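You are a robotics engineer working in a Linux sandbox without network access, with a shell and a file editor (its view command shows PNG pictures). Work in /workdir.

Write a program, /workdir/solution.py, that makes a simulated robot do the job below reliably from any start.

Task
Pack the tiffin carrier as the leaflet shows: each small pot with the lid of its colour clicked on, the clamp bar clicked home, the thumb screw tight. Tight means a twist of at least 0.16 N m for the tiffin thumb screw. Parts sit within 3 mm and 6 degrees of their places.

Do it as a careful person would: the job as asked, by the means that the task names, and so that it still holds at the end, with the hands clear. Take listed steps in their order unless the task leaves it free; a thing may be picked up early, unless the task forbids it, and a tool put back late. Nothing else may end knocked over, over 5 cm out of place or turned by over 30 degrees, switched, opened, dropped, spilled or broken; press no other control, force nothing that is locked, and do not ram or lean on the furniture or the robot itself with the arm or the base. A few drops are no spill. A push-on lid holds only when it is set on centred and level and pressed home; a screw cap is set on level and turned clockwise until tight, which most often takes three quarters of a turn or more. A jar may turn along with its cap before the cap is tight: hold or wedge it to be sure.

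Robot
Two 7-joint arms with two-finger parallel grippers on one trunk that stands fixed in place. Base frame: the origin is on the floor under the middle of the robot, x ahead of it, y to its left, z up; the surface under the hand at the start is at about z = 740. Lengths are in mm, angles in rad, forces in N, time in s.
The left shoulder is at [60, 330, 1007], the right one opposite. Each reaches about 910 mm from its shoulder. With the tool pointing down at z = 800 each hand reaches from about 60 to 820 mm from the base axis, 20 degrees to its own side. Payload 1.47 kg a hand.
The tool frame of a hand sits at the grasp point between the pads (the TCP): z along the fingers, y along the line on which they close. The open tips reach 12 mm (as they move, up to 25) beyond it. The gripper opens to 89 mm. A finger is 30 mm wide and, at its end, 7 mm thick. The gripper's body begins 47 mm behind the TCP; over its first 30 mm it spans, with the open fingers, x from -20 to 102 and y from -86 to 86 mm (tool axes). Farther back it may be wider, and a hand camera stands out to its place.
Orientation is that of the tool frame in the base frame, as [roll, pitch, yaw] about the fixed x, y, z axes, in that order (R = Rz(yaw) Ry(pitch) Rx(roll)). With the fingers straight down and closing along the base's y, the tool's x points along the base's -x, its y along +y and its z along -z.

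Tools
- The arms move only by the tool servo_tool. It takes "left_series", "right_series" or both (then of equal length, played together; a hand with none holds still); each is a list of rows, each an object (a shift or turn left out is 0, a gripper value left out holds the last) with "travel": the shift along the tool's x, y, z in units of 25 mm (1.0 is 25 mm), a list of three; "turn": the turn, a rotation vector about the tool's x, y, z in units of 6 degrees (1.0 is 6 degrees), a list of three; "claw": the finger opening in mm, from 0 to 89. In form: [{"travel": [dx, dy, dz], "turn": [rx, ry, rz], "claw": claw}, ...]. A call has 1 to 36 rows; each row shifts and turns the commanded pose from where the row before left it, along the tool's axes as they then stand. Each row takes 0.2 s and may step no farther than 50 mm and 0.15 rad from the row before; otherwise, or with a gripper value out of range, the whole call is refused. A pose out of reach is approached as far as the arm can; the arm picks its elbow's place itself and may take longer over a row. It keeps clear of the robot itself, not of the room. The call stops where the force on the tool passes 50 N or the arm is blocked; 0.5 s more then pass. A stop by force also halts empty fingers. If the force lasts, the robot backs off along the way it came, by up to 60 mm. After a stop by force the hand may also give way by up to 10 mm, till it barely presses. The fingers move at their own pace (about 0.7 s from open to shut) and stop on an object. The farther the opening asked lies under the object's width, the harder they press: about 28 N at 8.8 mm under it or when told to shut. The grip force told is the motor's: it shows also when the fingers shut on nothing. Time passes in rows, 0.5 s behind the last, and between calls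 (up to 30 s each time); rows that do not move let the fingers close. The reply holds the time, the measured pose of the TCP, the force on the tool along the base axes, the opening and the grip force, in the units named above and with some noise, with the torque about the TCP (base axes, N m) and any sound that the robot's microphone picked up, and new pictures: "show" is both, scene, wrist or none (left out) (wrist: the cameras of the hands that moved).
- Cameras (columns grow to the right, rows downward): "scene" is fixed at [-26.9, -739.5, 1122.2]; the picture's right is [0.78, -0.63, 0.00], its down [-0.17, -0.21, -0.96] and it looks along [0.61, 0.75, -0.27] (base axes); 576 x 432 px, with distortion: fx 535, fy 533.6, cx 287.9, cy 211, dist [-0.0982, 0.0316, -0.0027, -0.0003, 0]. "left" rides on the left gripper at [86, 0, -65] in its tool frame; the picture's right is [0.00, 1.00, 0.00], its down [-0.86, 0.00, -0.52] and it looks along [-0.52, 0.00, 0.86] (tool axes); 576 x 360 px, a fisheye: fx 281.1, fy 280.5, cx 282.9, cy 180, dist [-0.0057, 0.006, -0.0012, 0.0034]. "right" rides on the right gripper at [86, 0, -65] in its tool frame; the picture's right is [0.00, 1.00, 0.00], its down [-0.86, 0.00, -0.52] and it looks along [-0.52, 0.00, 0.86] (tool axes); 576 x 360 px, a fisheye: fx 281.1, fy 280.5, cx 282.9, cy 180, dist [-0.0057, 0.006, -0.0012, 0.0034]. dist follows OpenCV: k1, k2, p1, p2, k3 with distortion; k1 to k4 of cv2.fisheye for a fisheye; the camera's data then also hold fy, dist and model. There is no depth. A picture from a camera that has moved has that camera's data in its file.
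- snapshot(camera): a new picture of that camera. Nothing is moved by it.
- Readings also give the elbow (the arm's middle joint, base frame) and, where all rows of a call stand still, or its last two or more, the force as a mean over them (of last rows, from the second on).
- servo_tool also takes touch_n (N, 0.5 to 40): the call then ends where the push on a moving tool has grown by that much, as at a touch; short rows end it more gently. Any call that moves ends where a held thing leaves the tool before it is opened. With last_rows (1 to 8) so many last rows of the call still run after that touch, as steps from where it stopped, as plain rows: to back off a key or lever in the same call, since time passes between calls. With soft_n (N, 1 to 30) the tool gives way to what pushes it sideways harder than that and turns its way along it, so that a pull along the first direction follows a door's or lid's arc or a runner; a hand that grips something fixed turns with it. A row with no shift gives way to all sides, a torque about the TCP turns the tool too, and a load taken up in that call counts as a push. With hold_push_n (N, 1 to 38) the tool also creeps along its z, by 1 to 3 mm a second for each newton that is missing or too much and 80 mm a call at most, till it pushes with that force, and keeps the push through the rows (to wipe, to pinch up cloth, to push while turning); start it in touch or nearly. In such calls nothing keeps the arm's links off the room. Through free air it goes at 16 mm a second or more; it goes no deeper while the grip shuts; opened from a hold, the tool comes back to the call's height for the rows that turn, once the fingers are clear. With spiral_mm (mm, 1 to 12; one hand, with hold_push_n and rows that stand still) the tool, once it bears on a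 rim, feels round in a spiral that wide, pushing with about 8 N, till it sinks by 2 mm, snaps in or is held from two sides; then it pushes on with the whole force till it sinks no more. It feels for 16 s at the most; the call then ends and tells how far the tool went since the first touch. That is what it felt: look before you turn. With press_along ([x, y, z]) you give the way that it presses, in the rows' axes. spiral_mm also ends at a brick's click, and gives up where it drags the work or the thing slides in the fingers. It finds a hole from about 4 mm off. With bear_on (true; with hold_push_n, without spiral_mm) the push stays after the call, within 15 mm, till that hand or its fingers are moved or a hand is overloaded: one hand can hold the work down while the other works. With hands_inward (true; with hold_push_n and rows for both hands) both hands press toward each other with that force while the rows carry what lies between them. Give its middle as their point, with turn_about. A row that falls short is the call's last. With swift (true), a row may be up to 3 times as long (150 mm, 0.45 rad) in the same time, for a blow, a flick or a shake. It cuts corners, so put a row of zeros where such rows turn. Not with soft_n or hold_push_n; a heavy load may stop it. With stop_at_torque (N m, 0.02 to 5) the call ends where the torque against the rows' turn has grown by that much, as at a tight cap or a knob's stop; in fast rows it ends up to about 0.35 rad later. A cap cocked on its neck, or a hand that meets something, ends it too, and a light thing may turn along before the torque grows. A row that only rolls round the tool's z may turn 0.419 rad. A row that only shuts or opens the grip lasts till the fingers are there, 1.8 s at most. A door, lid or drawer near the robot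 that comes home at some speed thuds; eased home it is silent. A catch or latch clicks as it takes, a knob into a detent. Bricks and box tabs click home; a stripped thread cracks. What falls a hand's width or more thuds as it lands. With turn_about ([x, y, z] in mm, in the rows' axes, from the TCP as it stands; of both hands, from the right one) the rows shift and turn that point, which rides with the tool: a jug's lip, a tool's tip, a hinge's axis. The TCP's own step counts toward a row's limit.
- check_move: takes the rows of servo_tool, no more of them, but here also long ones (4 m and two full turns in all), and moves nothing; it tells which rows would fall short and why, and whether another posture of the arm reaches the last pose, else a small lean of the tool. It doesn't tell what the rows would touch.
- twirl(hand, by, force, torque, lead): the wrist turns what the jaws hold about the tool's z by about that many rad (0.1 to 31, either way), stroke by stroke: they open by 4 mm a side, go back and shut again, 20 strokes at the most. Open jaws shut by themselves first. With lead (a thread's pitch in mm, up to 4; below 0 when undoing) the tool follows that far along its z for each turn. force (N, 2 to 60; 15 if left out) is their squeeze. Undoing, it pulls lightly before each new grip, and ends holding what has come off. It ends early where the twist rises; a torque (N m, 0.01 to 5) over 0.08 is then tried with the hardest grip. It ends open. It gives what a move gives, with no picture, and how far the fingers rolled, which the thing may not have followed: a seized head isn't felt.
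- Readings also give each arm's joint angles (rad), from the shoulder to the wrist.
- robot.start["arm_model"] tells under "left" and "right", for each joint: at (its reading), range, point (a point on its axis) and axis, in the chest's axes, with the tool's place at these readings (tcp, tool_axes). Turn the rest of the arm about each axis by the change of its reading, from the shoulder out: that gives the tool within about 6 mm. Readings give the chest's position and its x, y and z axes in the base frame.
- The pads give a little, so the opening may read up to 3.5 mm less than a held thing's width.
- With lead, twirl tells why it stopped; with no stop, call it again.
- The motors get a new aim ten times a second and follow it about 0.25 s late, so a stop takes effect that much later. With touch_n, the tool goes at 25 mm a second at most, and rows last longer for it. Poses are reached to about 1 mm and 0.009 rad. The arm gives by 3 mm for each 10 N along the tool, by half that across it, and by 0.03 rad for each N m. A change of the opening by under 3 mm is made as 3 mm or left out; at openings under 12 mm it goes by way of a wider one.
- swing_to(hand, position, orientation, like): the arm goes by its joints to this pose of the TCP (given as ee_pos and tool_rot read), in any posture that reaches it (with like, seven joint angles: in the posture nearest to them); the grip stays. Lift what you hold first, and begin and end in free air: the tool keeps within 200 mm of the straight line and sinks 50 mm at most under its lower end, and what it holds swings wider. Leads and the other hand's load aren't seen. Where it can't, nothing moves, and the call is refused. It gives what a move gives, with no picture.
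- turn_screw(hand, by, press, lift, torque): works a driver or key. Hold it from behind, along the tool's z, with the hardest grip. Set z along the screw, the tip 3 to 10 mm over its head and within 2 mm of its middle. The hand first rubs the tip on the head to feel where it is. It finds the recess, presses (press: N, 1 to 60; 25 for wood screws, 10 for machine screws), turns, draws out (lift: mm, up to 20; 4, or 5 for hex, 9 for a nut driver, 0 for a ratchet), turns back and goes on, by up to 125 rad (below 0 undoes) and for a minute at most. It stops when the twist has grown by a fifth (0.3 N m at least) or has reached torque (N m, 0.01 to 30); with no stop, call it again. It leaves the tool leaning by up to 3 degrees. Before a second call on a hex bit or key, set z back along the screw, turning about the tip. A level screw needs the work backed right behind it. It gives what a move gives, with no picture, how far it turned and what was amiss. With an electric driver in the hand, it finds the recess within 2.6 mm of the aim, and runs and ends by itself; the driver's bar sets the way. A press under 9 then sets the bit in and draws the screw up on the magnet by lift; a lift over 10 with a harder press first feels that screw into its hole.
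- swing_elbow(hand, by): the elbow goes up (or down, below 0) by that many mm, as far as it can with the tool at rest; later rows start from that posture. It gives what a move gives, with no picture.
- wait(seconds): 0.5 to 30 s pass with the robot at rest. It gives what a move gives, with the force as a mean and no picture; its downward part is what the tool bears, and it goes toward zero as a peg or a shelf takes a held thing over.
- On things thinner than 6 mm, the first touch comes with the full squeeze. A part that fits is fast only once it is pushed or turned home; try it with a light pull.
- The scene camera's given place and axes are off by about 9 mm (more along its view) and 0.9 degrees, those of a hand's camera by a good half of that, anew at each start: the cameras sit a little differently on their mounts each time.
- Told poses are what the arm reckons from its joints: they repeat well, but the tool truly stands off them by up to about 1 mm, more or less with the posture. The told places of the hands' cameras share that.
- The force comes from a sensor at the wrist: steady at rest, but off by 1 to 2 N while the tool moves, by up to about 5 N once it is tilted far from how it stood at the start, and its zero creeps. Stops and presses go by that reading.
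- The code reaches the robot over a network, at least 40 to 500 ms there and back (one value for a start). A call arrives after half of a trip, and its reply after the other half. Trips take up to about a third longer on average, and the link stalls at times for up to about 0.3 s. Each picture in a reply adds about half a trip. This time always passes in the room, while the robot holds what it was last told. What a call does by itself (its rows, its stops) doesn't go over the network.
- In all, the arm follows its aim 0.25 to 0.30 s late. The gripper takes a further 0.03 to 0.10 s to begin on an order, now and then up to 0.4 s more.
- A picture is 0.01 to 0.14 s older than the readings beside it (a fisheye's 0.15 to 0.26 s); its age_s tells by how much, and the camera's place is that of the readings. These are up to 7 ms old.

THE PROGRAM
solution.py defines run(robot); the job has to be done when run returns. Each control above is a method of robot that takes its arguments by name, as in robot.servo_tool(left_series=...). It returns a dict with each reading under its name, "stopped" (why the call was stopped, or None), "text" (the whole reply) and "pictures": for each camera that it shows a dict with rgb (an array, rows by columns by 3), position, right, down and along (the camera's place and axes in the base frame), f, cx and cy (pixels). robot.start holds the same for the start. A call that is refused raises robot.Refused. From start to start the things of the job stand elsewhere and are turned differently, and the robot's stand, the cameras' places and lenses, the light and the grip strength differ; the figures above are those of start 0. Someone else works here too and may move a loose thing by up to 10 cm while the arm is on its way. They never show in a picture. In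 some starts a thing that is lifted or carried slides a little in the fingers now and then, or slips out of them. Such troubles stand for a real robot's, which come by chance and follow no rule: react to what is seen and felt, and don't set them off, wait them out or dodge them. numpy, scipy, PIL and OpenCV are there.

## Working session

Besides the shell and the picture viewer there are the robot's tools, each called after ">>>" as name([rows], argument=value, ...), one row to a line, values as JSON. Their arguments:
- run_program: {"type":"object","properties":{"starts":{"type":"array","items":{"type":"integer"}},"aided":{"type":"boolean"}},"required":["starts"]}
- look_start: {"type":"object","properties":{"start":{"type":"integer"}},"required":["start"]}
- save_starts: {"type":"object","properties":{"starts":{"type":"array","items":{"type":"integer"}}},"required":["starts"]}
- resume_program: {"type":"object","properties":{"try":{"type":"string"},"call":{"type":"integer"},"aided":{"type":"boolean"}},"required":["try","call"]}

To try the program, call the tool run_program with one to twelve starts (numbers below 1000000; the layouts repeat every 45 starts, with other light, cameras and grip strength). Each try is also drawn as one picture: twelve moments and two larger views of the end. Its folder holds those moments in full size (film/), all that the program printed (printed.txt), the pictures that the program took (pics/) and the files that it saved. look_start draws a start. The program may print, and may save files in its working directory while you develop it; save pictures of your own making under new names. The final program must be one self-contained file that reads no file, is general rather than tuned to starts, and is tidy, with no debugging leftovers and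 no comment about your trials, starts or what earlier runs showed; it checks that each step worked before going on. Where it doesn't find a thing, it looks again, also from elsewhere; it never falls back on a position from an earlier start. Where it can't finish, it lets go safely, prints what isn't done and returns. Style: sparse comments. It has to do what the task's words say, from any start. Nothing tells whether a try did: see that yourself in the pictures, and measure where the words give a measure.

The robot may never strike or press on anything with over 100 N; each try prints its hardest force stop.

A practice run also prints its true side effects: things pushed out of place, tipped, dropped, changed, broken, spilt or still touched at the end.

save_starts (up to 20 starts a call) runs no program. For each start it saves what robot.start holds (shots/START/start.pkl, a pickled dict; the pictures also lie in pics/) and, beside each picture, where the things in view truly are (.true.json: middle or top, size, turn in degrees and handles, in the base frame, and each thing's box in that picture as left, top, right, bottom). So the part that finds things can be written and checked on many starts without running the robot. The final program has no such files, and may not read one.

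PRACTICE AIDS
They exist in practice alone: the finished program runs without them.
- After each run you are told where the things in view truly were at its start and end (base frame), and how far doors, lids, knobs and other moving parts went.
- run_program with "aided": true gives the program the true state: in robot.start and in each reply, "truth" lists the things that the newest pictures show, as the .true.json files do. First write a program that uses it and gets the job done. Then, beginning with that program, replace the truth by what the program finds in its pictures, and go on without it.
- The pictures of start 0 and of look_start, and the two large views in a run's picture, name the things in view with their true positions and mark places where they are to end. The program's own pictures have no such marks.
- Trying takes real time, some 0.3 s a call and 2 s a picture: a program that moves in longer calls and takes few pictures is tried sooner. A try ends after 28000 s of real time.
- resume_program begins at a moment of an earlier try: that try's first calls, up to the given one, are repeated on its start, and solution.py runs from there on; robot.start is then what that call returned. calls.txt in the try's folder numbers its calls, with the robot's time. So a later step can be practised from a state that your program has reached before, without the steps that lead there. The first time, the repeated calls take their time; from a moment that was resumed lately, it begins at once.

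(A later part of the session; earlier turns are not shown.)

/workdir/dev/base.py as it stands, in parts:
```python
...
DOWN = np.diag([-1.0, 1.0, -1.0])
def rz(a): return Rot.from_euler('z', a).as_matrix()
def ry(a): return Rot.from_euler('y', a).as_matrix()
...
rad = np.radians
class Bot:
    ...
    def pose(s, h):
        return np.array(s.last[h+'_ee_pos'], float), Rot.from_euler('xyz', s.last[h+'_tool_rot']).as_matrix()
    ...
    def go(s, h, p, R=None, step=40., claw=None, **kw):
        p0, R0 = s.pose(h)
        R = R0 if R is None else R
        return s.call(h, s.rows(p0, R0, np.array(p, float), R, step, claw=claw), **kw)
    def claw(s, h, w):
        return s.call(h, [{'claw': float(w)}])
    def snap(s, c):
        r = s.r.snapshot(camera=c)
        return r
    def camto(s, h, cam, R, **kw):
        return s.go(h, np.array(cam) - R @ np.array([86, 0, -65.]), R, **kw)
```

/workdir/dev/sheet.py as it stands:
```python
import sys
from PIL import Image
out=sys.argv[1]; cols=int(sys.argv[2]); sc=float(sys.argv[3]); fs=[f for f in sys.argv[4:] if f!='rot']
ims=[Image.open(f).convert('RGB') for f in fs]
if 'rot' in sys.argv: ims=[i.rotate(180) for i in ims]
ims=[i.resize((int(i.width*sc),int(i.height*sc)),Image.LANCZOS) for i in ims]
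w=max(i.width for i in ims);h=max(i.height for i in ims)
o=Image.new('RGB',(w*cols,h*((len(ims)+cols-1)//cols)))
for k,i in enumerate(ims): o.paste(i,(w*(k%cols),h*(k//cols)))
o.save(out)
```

View /workdir/dev/a.png

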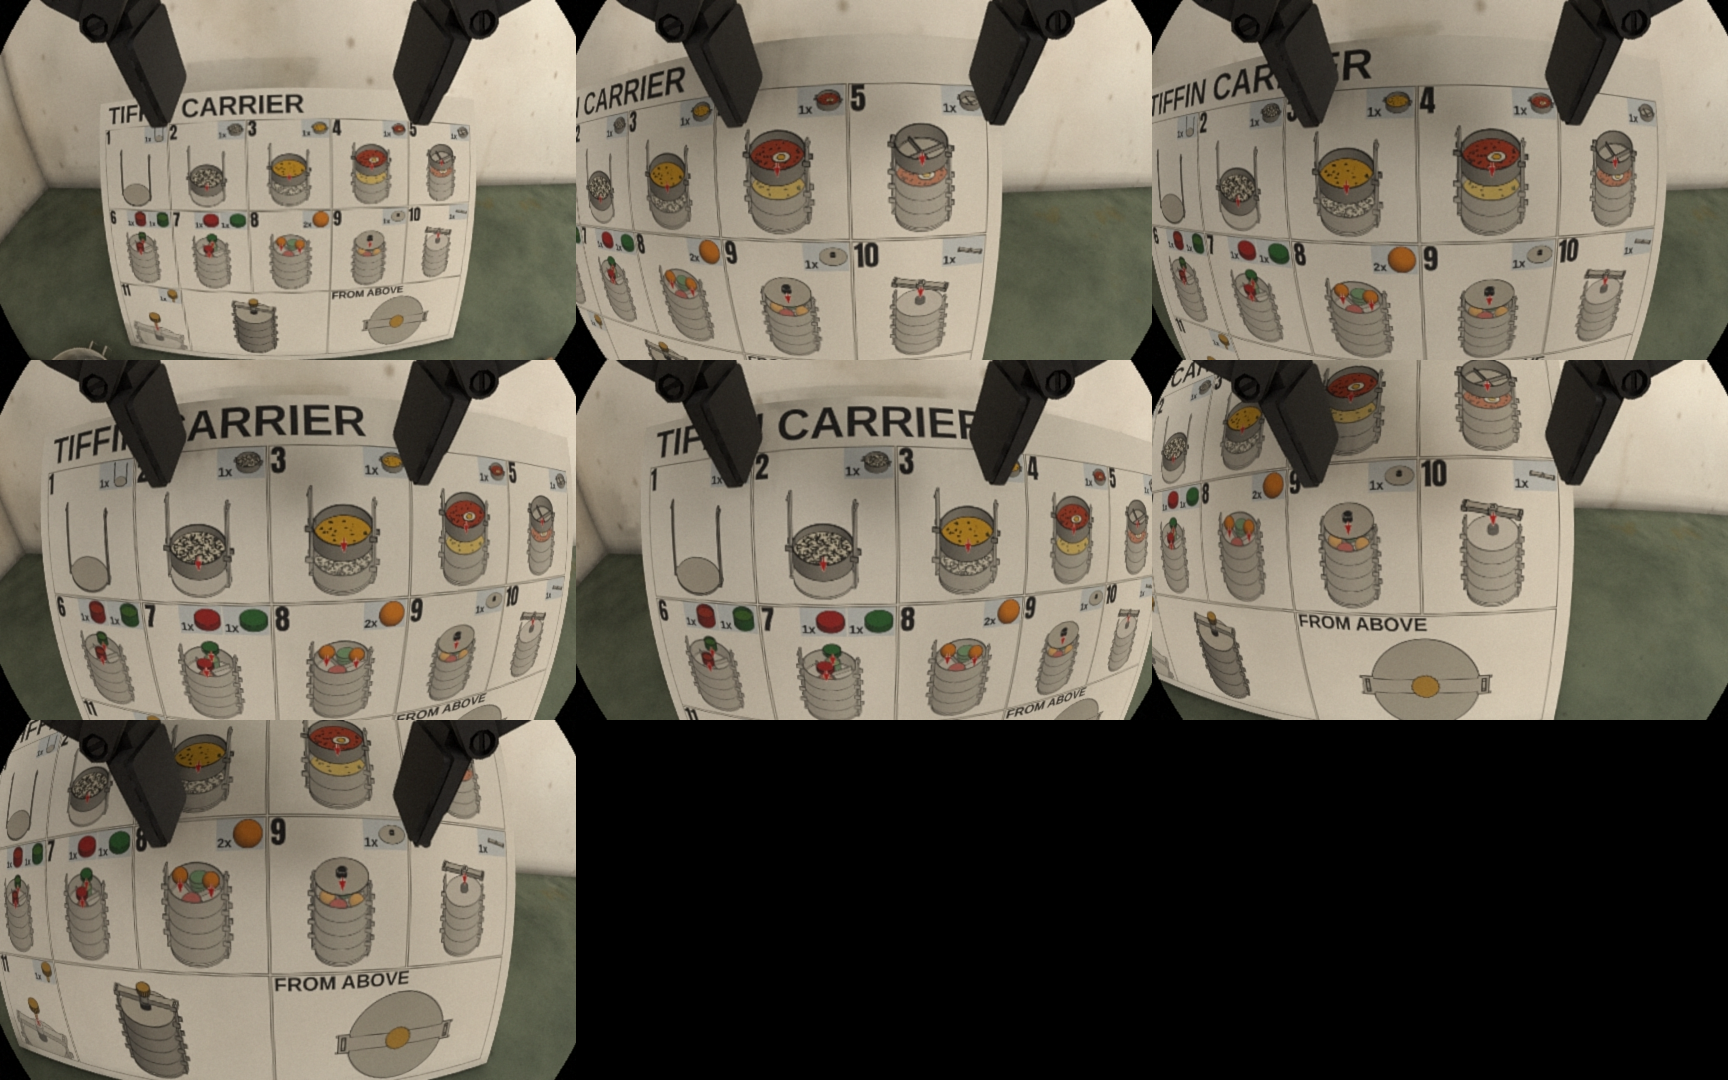

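```bash
cd /workdir; cat dev/base.py > solution.py; cat >> solution.py <<'E'
def run(robot):
    b = Bot(robot)
    R = ry(-rad(25)) @ DOWN
    b.go('left', [350, 350, 1100])
    b.claw('right', 89)
    b.camto('right', [520, 22, 1080], R)
    b.go('right', [560, -100, 1100], DOWN)
    R = ry(-rad(25)) @ DOWN
    b.camto('left', [560, 190, 1080], R)
    b.camto('left', [600, 190, 1030], R)
    b.go('right', [400, -300, 1100], DOWN)
    for c in [[620, 190, 945], [620, 110, 945], [620, 25, 945]]:
        r = b.camto('left', c, R)
        b.snap('left')
    b.camto('left', [620, 25, 1080], R)
    b.go('left', [350, 350, 1100], DOWN)
    # objects
    def look(h, tgt, dist, yaw=0, pitch=0):
        R = rz(rad(yaw)) @ ry(-rad(pitch)) @ DOWN
        al = R @ np.array([-0.52, 0, 0.856])
        cam = np.array(tgt) - al*dist
        p = cam - R @ np.array([86, 0, -65.])
        p0, _ = b.pose(h)
        b.go(h, [p0[0], p0[1], max(p0[2], p[2]+40)])
        b.go(h, [p[0], p[1], p[2]+40], R)
        b.go(h, p, R)
        b.snap(h)
    look('left', [320, 265, 780], 170, 0, -20)
    look('left', [320, 265, 780], 150, 0, 10)
    look('left', [320, 265, 780], 170, 80, 10)
    look('left', [310, 513, 780], 170, 0, 0)
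    look('left', [512, 433, 780], 170, 0, 0)
    look('left', [543, 249, 780], 170, 0, 0)
    b.go('left', [500, 300, 1100], DOWN)
    b.go('left', [350, 400, 1100], DOWN)
    look('right', [485, -255, 775], 140, 0, -25)
    look('right', [485, -255, 775], 140, 0, 20)
    look('right', [485, -255, 775], 140, 80, 0)
    look('right', [273, -255, 767], 130, 0, -10)
    look('right', [329, -164, 767], 130, 0, 0)
    look('right', [417, -276, 767], 130, 0, 10)
    look('right', [463, -56, 767], 150, 0, 10)
    look('right', [450, 90, 800], 250, 40, 20)
    look('right', [450, 90, 950], 200, 0, 20)
    look('right', [450, 40, 950], 150, 50, 20)
E
```

```text
(no output)
```

>>> run_program(starts=[1], aided=true)

```text
start 1: the program ran to its end; ended at 98 s after 81 calls; force stops 0; side effects: none; picture: runs/004_start1/film.png
truly, at the start (base frame, mm): rice tin middle [543.0, 249.0, 774.0], turned 177.0 degrees; dal tin middle [512.0, 433.0, 774.0], turned -154.0 degrees; egg curry tin middle [310.0, 513.0, 774.0], turned -103.0 degrees; divided tin middle [320.0, 265.0, 774.0], turned -90.0 degrees; chutney pot middle [267.0, 128.0, 764.0], turned 131.0 degrees; laddoo middle [288.0, -330.0, 768.0], turned 47.0 degrees; pickle pot middle [329.0, -164.0, 764.0], turned -161.0 degrees; laddoo middle [321.0, 9.0, 768.0], turned 168.0 degrees; tiffin lid middle [463.0, -56.0, 765.0], turned 86.0 degrees; chutney pot lid middle [247.0, 6.0, 758.0], turned 12.0 degrees; pickle pot lid middle [417.0, -276.0, 758.0], turned -28.0 degrees; tiffin clamp bar middle [485.0, -255.0, 770.0], turned -90.0 degrees; tiffin thumb screw middle [273.0, -255.0, 767.0], turned 116.0 degrees; tiffin frame middle [450.0, 90.0, 856.0], turned -90.0 degrees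; tiffin parts board middle [400.0, 90.0, 757.0], turned -90.0 degrees; tiffin leaflet middle [737.0, 22.0, 873.0], turned -89.0 degrees
truly, at the end (base frame, mm): rice tin middle [543.0, 249.0, 774.0], turned 177.0 degrees; dal tin middle [512.0, 433.0, 774.0], turned -154.0 degrees; egg curry tin middle [310.0, 513.0, 774.0], turned -103.0 degrees; divided tin middle [320.0, 265.0, 774.0], turned -90.0 degrees; chutney pot middle [267.0, 128.0, 764.0], turned 131.0 degrees; laddoo middle [288.0, -330.0, 768.0], turned 47.0 degrees; pickle pot middle [329.0, -164.0, 764.0], turned -161.0 degrees; laddoo middle [321.0, 9.0, 768.0], turned 168.0 degrees; tiffin lid middle [463.0, -56.0, 765.0], turned 86.0 degrees; chutney pot lid middle [247.0, 6.0, 758.0], turned 12.0 degrees; pickle pot lid middle [417.0, -276.0, 758.0], turned -28.0 degrees; tiffin clamp bar middle [485.0, -255.0, 770.0], turned -90.0 degrees; tiffin thumb screw middle [293.0, -284.0, 767.0], turned -151.0 degrees; tiffin frame middle [451.0, 95.0, 856.0], turned -90.0 degrees; tiffin parts board middle [400.0, 90.0, 757.0], turned -90.0 degrees; tiffin leaflet middle [743.0, 23.0, 873.0], turned -90.0 degrees
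```

```bash
cd /workdir; F=$(ls runs/004_start1/pics/*.png | tail -n +4); echo $F; python3 dev/sheet.py dev/a.png 2 1.7 rot $(echo $F | cut -d' ' -f1-4);  python3 dev/sheet.py dev/b.png 3 1.1 rot $(echo $F | cut -d' ' -f5-13); python3 dev/sheet.py dev/c.png 3 1.1 rot $(echo $F | cut -d' ' -f14-)
```

```text
runs/004_start1/pics/012_left.png runs/004_start1/pics/014_left.png runs/004_start1/pics/016_left.png runs/004_start1/pics/024_left.png runs/004_start1/pics/029_left.png runs/004_start1/pics/034_left.png runs/004_start1/pics/038_left.png runs/004_start1/pics/043_left.png runs/004_start1/pics/048_left.png runs/004_start1/pics/055_right.png runs/004_start1/pics/060_right.png runs/004_start1/pics/065_right.png runs/004_start1/pics/069_right.png runs/004_start1/pics/074_right.png runs/004_start1/pics/079_right.png runs/004_start1/pics/083_right.png runs/004_start1/pics/088_right.png runs/004_start1/pics/093_right.png runs/004_start1/pics/098_right.png
```

View /workdir/dev/a.png

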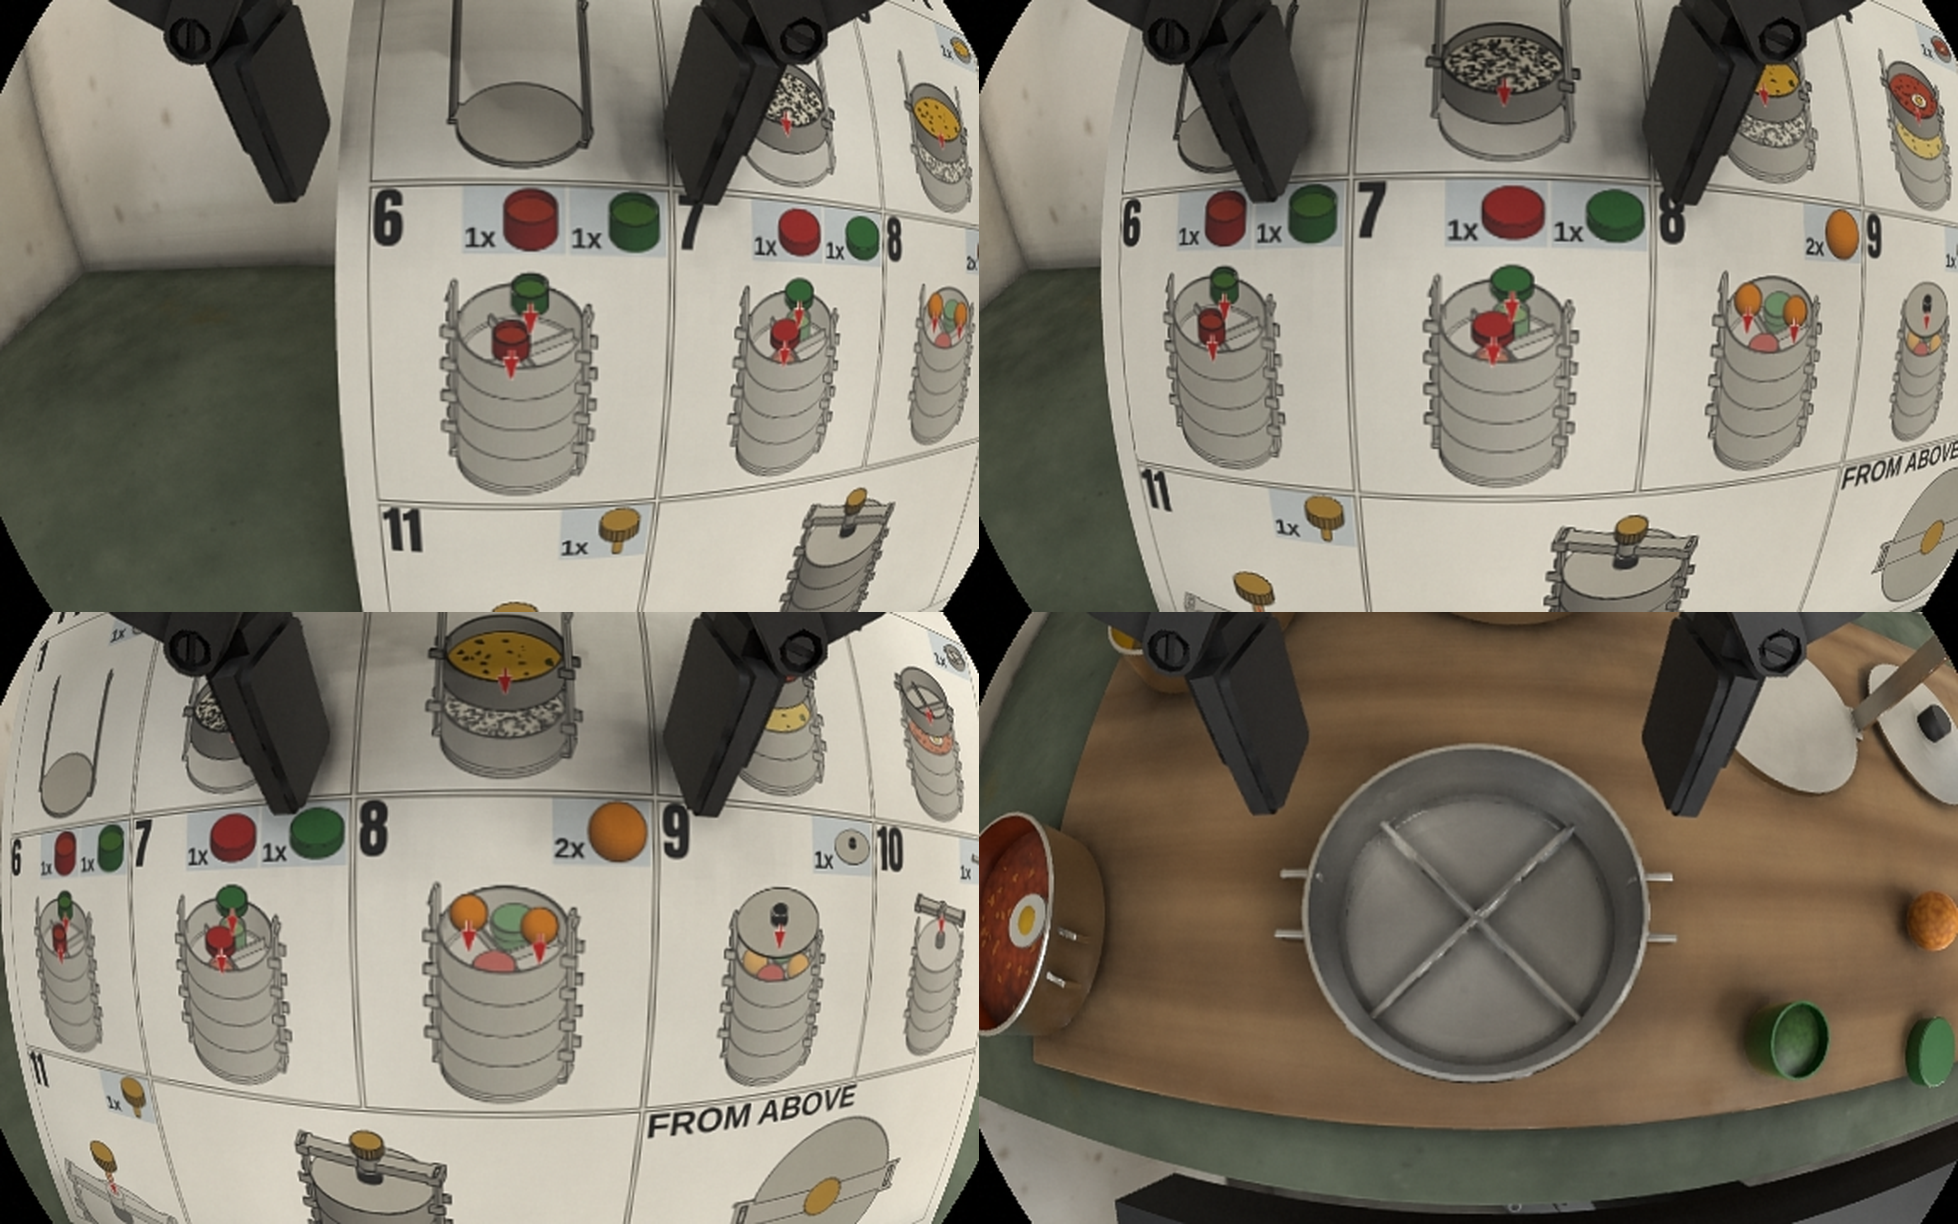

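View /workdir/dev/b.png

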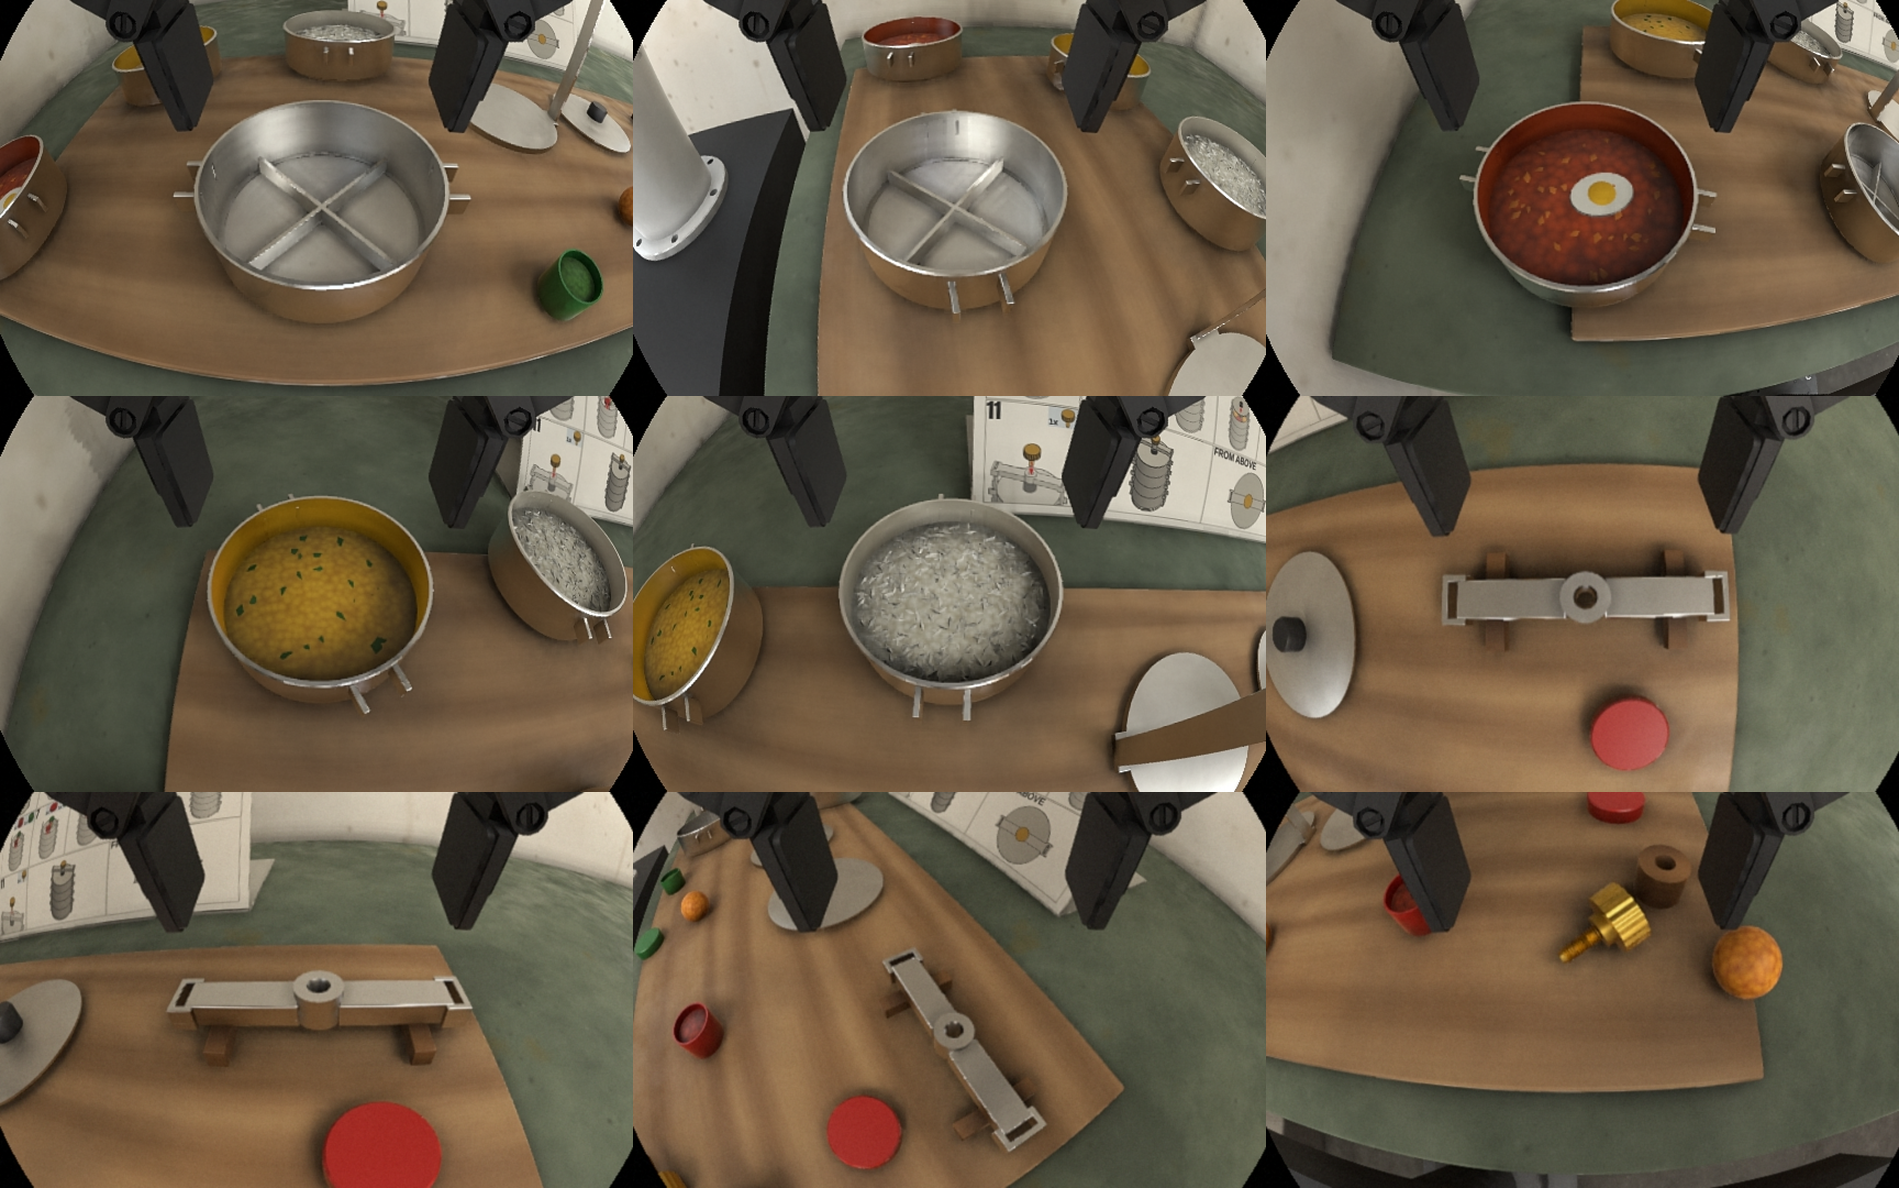

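View /workdir/dev/c.png

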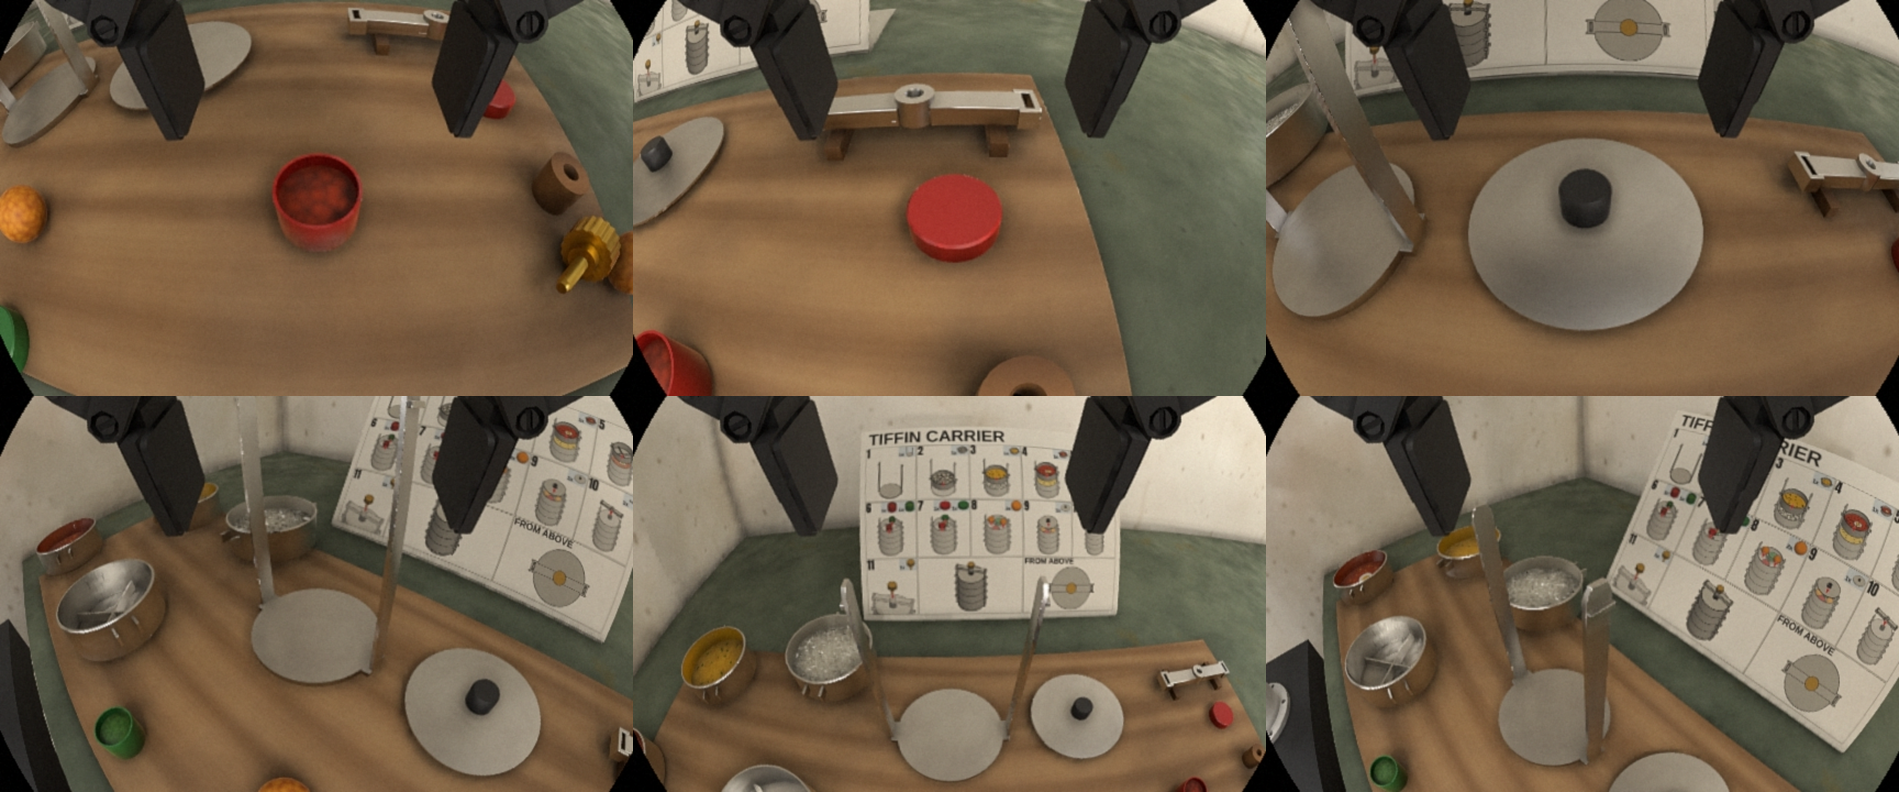

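View /workdir/runs/004_start1/film.png

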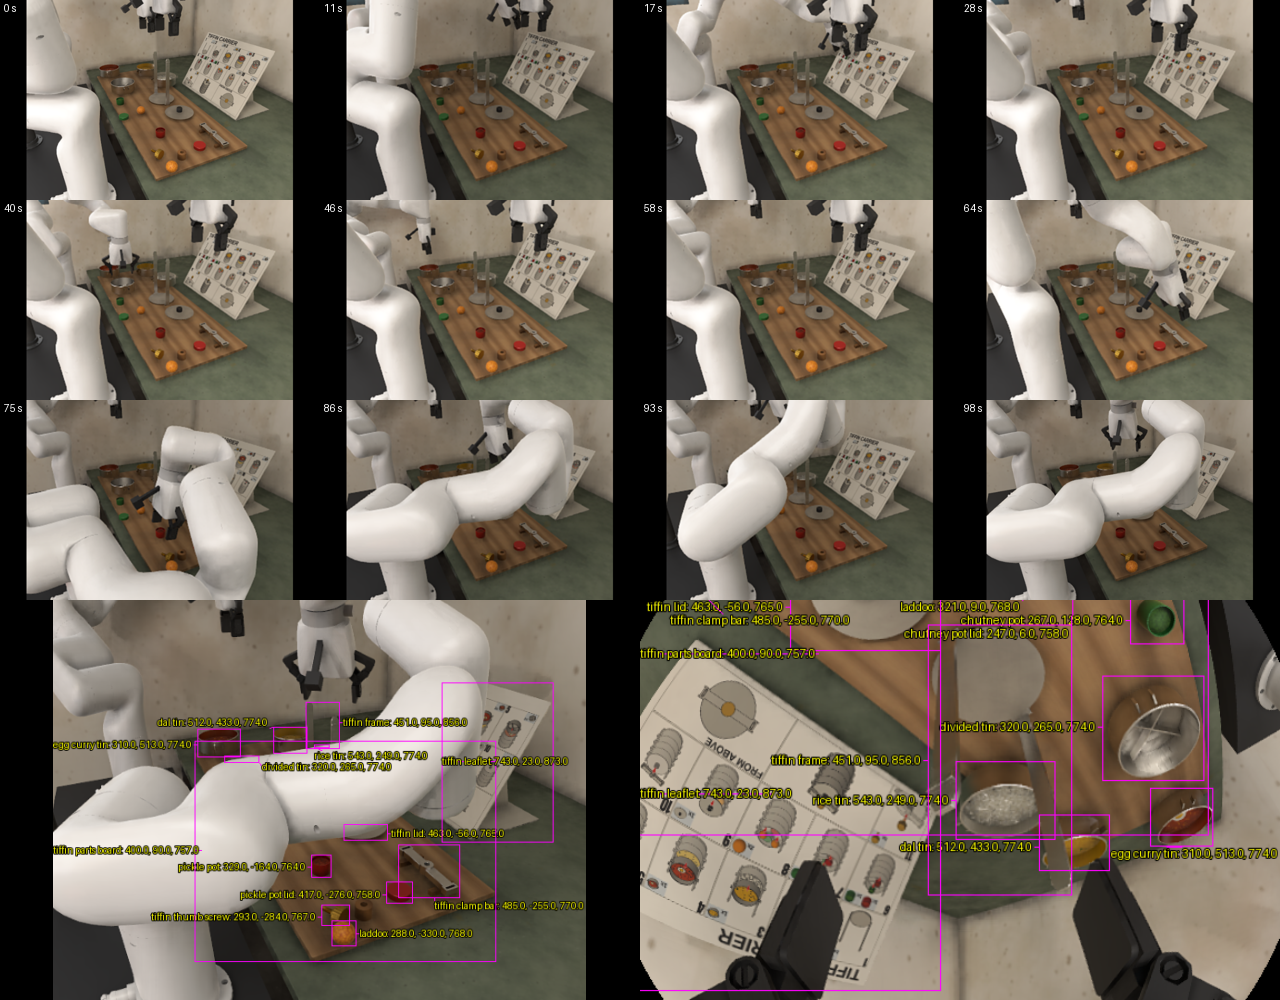

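```bash
cd /workdir; ls runs/004_start1/film; python3 - <<'E'
import json,pickle
import numpy as np
for s in range(20):
    d={}
    for c in ['scene','left','right']:
        for t in json.load(open(f'shots/{s}/pics/000_{c}.true.json'))['things']:
            d[(t['name'],tuple(t['centre']))]=t
    st=pickle.load(open(f'shots/{s}/start.pkl','rb'))
    g=lambda n:[t for k,t in d.items() if k[0]==n]
    f=g('tiffin frame')[0]; c=np.array(f['centre'][:2])
    o=f"{s} F{c.astype(int)} y{f['yaw']:.0f} z{f['foot_top_z'][0]:.0f} "
    for n,a in [('rice tin','ri'),('dal tin','da'),('egg curry tin','eg'),('divided tin','dv'),('tiffin lid','lid'),('tiffin clamp bar','bar'),('tiffin thumb screw','scr'),('pickle pot','R'),('chutney pot','G'),('pickle pot lid','Rl'),('chutney pot lid','Gl'),('laddoo','L'),('tiffin leaflet','leaf')]:
        for t in g(n):
            q=(np.array(t['centre'][:2])-c).astype(int)
            o+=f"{a}({q[0]},{q[1]}"+(f",{t['yaw']:.0f}" if a in('bar','scr','leaf') else '')+(f",z{t['centre'][2]:.0f},t{t['tilt']}" if t['foot_top_z'][0] not in(752,762) and a!='leaf' or (a=='scr' and t['tilt']!=90) else '')+') '
    print(o)
E
```

```text
00_0s.png
01_11s.png
02_17s.png
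03_28s.png
04_40s.png
05_46s.png
06_58s.png
07_64s.png
08_75s.png
09_86s.png
10_93s.png
11_98s.png
0 F[550  40] y-90 z752 ri(35,175) da(85,346) eg(-139,378) dv(-144,174) lid(85,-163) bar(35,-345,-90) scr(-71,-310,112) R(-203,-75) G(-140,-259) Rl(-32,-416) Gl(-129,-330) L(-110,-6) L(-126,-65) 
1 F[450  90] y-90 z752 ri(93,159) da(62,343) eg(-140,423) dv(-130,175) lid(13,-146) bar(35,-345,-90) scr(-177,-345,116) R(-121,-254) G(-183,38) Rl(-33,-366) Gl(-203,-84) L(-162,-420) L(-129,-81) leaf(287,-68,-89) 
2 F[450 140] y-90 z752 ri(46,174) da(90,372) eg(-121,369) dv(-130,175) lid(35,-180) bar(35,-345,-90) scr(-201,-77,108) R(-62,-257) G(-187,11) Rl(-99,16) Gl(-75,-128) L(-171,-371) L(-11,-374) leaf(330,-78,-105) 
3 F[450  90] y-90 z752 ri(107,160) da(50,359) eg(-130,350) dv(-154,187) lid(24,-149) bar(35,-345,-90) scr(-130,-493,48,z754,t90) R(-193,-250) G(-45,-407) Rl(-50,-290) Gl(-183,-375) L(-211,-129) L(-160,-497,z758,t45) 
4 F[550  90] y-90 z752 ri(39,151) da(96,333) eg(-81,416) dv(-130,175) lid(110,-181) bar(35,-345,-90) scr(-139,-151,127) R(-134,19) G(-197,57) Rl(-59,-202) Gl(-159,-410) L(-205,-160) L(-18,-372) 
5 F[500  90] y-90 z752 ri(68,160) da(52,342) eg(-95,426) dv(-179,152) lid(112,-172) bar(35,-345,-90) scr(-196,-387,8) R(-79,-290) G(-122,-154) Rl(-116,-84) Gl(-167,21) L(-59,-349) L(-178,-335) 
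6 F[500 -10] y-90 z752 ri(121,172,z774,t13) da(102,381) eg(-143,379) dv(-130,175) lid(65,-182) bar(35,-345,-90) scr(-196,-407,53) R(-159,-92) G(-174,24) Rl(-66,-234) Gl(-177,-202) L(-68,-142) L(-139,-277) 
7 F[600  40] y-90 z752 ri(35,175) da(68,361) eg(-125,383) dv(-130,175) lid(89,-169) bar(35,-345,-90) scr(-142,-316,-125) R(-63,-120) G(-175,45) Rl(-108,9) Gl(-205,-251) L(-190,-389) L(-32,-210) 
8 F[450 140] y-90 z752 ri(77,169) da(102,412) eg(-87,392) dv(-119,167) lid(109,-162) bar(35,-345,-90) scr(-10,-394,-27) R(-164,-221) G(-54,-127) Rl(-167,-356) Gl(-110,30) L(-65,-216) L(-142,-68) leaf(334,-33,-96) 
9 F[450  40] y-90 z752 ri(104,169) da(49,399) eg(-152,374) dv(-162,181) lid(11,-171) bar(35,-345,-90) scr(-85,-355,-101) R(-148,54) G(-167,-424) Rl(-92,-107) Gl(-206,1) L(-177,-59) L(-19,-409) leaf(288,-2,-91) 
10 F[500  40] y-90 z752 ri(35,175) da(87,368) eg(-122,436,z774,t13) dv(-133,214) lid(8,-150) bar(35,-345,-90) scr(-179,-325,123) R(-204,-43) G(-98,45) Rl(-186,-223) Gl(-212,-145) L(-64,-303) L(-12,-368) 
11 F[450  90] y-90 z752 ri(35,175) da(62,326) eg(-130,350) dv(-156,172) lid(94,-179) bar(35,-345,-90) scr(-31,-272,90) R(-159,-123) G(-108,-61) Rl(-182,-388) Gl(-190,-237) L(-94,39) L(-197,16) 
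12 F[450  40] y-90 z752 ri(91,174) da(83,385) eg(-126,332) dv(-130,175) lid(85,-182) bar(35,-345,-90) scr(-137,-50,0) R(-25,-411) G(-40,-289) Rl(-191,-53) Gl(-194,-205) L(-132,-278) L(-194,-331) leaf(327,-46,-87) 
13 F[450  40] y-90 z752 ri(56,230) da(99,402) eg(-123,443,z772,t11) dv(-140,129) lid(63,-186) bar(35,-345,-90) scr(-196,-403,92) R(-193,-162) G(-160,-273) Rl(-41,-407) Gl(-185,6) L(-139,-428) L(-100,-292) 
14 F[450 -10] y-90 z752 ri(35,175) da(42,407) eg(-149,439,z773,t12) dv(-176,156) lid(29,-197) bar(35,-345,-90) scr(-235,-177,157,z751,t66) R(-142,30) G(-81,-351) Rl(-46,-416) Gl(-204,-67) L(-148,-192) L(-210,-297) 
15 F[500 -10] y-90 z752 ri(35,175) da(68,329) eg(-151,393) dv(-150,165) lid(35,-180) bar(35,-345,-90) scr(-136,-458,-95,z759,t180) R(-38,-385) G(-87,-112) Rl(-132,-45) Gl(-181,-300) L(-199,-52) L(-125,-286) leaf(334,-11,-102) 
16 F[450 140] y-90 z752 ri(66,169) da(11,365) eg(-156,340) dv(-130,175) lid(64,-162) bar(35,-345,-90) scr(-82,-367,115) R(-52,-253) G(-175,-204) Rl(-39,-121) Gl(-181,54) L(-17,-326) L(-211,-123) leaf(313,-16,-87) 
17 F[450  90] y-90 z752 ri(48,167) da(81,388) eg(-113,367) dv(-132,116) lid(104,-163) bar(35,-345,-90) scr(-34,-383,-127) R(-201,-399) G(-170,-255) Rl(-32,-305) Gl(-54,-179) L(-102,-269) L(-175,-36) 
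18 F[500  40] y-90 z752 ri(35,175) da(99,364) eg(-109,382) dv(-160,69) lid(35,-180) bar(35,-345,-90) scr(-15,-324,-149) R(-63,-186) G(-192,-367) Rl(-55,-382) Gl(-204,-183) L(-203,-426) L(-198,-257) leaf(250,-130,-93) 
19 F[450  90] y-90 z752 ri(35,175) da(64,413) eg(-131,415) dv(-134,227) lid(61,-177) bar(35,-345,-90) scr(-84,-152,-78) R(-152,-58) G(-107,16) Rl(-104,-229) Gl(-209,-61) L(-22,-425) L(-189,-518,z757,t36) leaf(270,1,-91) 
```

```bash
cd /workdir; python3 - <<'E'
from PIL import Image
import pickle, json
im=Image.new('RGB',(480*4,240*5))
for i in range(20):
    s=pickle.load(open(f'shots/{i}/start.pkl','rb'))
    p=s['left' if i%2 else 'right']
    im.paste(Image.fromarray(p['rgb']).crop((48,20,528,260)).rotate(180),(480*(i%4),240*(i//4)))
    print(i,[ (c,round(s[c]['f']),round(s[c]['cx']),s[c]['model'],s[c]['rgb'].shape) for c in('left','right')], s['left_ee_pos'], s['right_ee_pos'], s['left_joint angles'][6], s['right_joint angles'][6], s['chest position'])
im.save('dev/a.png')
E
```

```text
Traceback (most recent call last):
  File "<stdin>", line 6, in <module>
KeyError: 'right'
```

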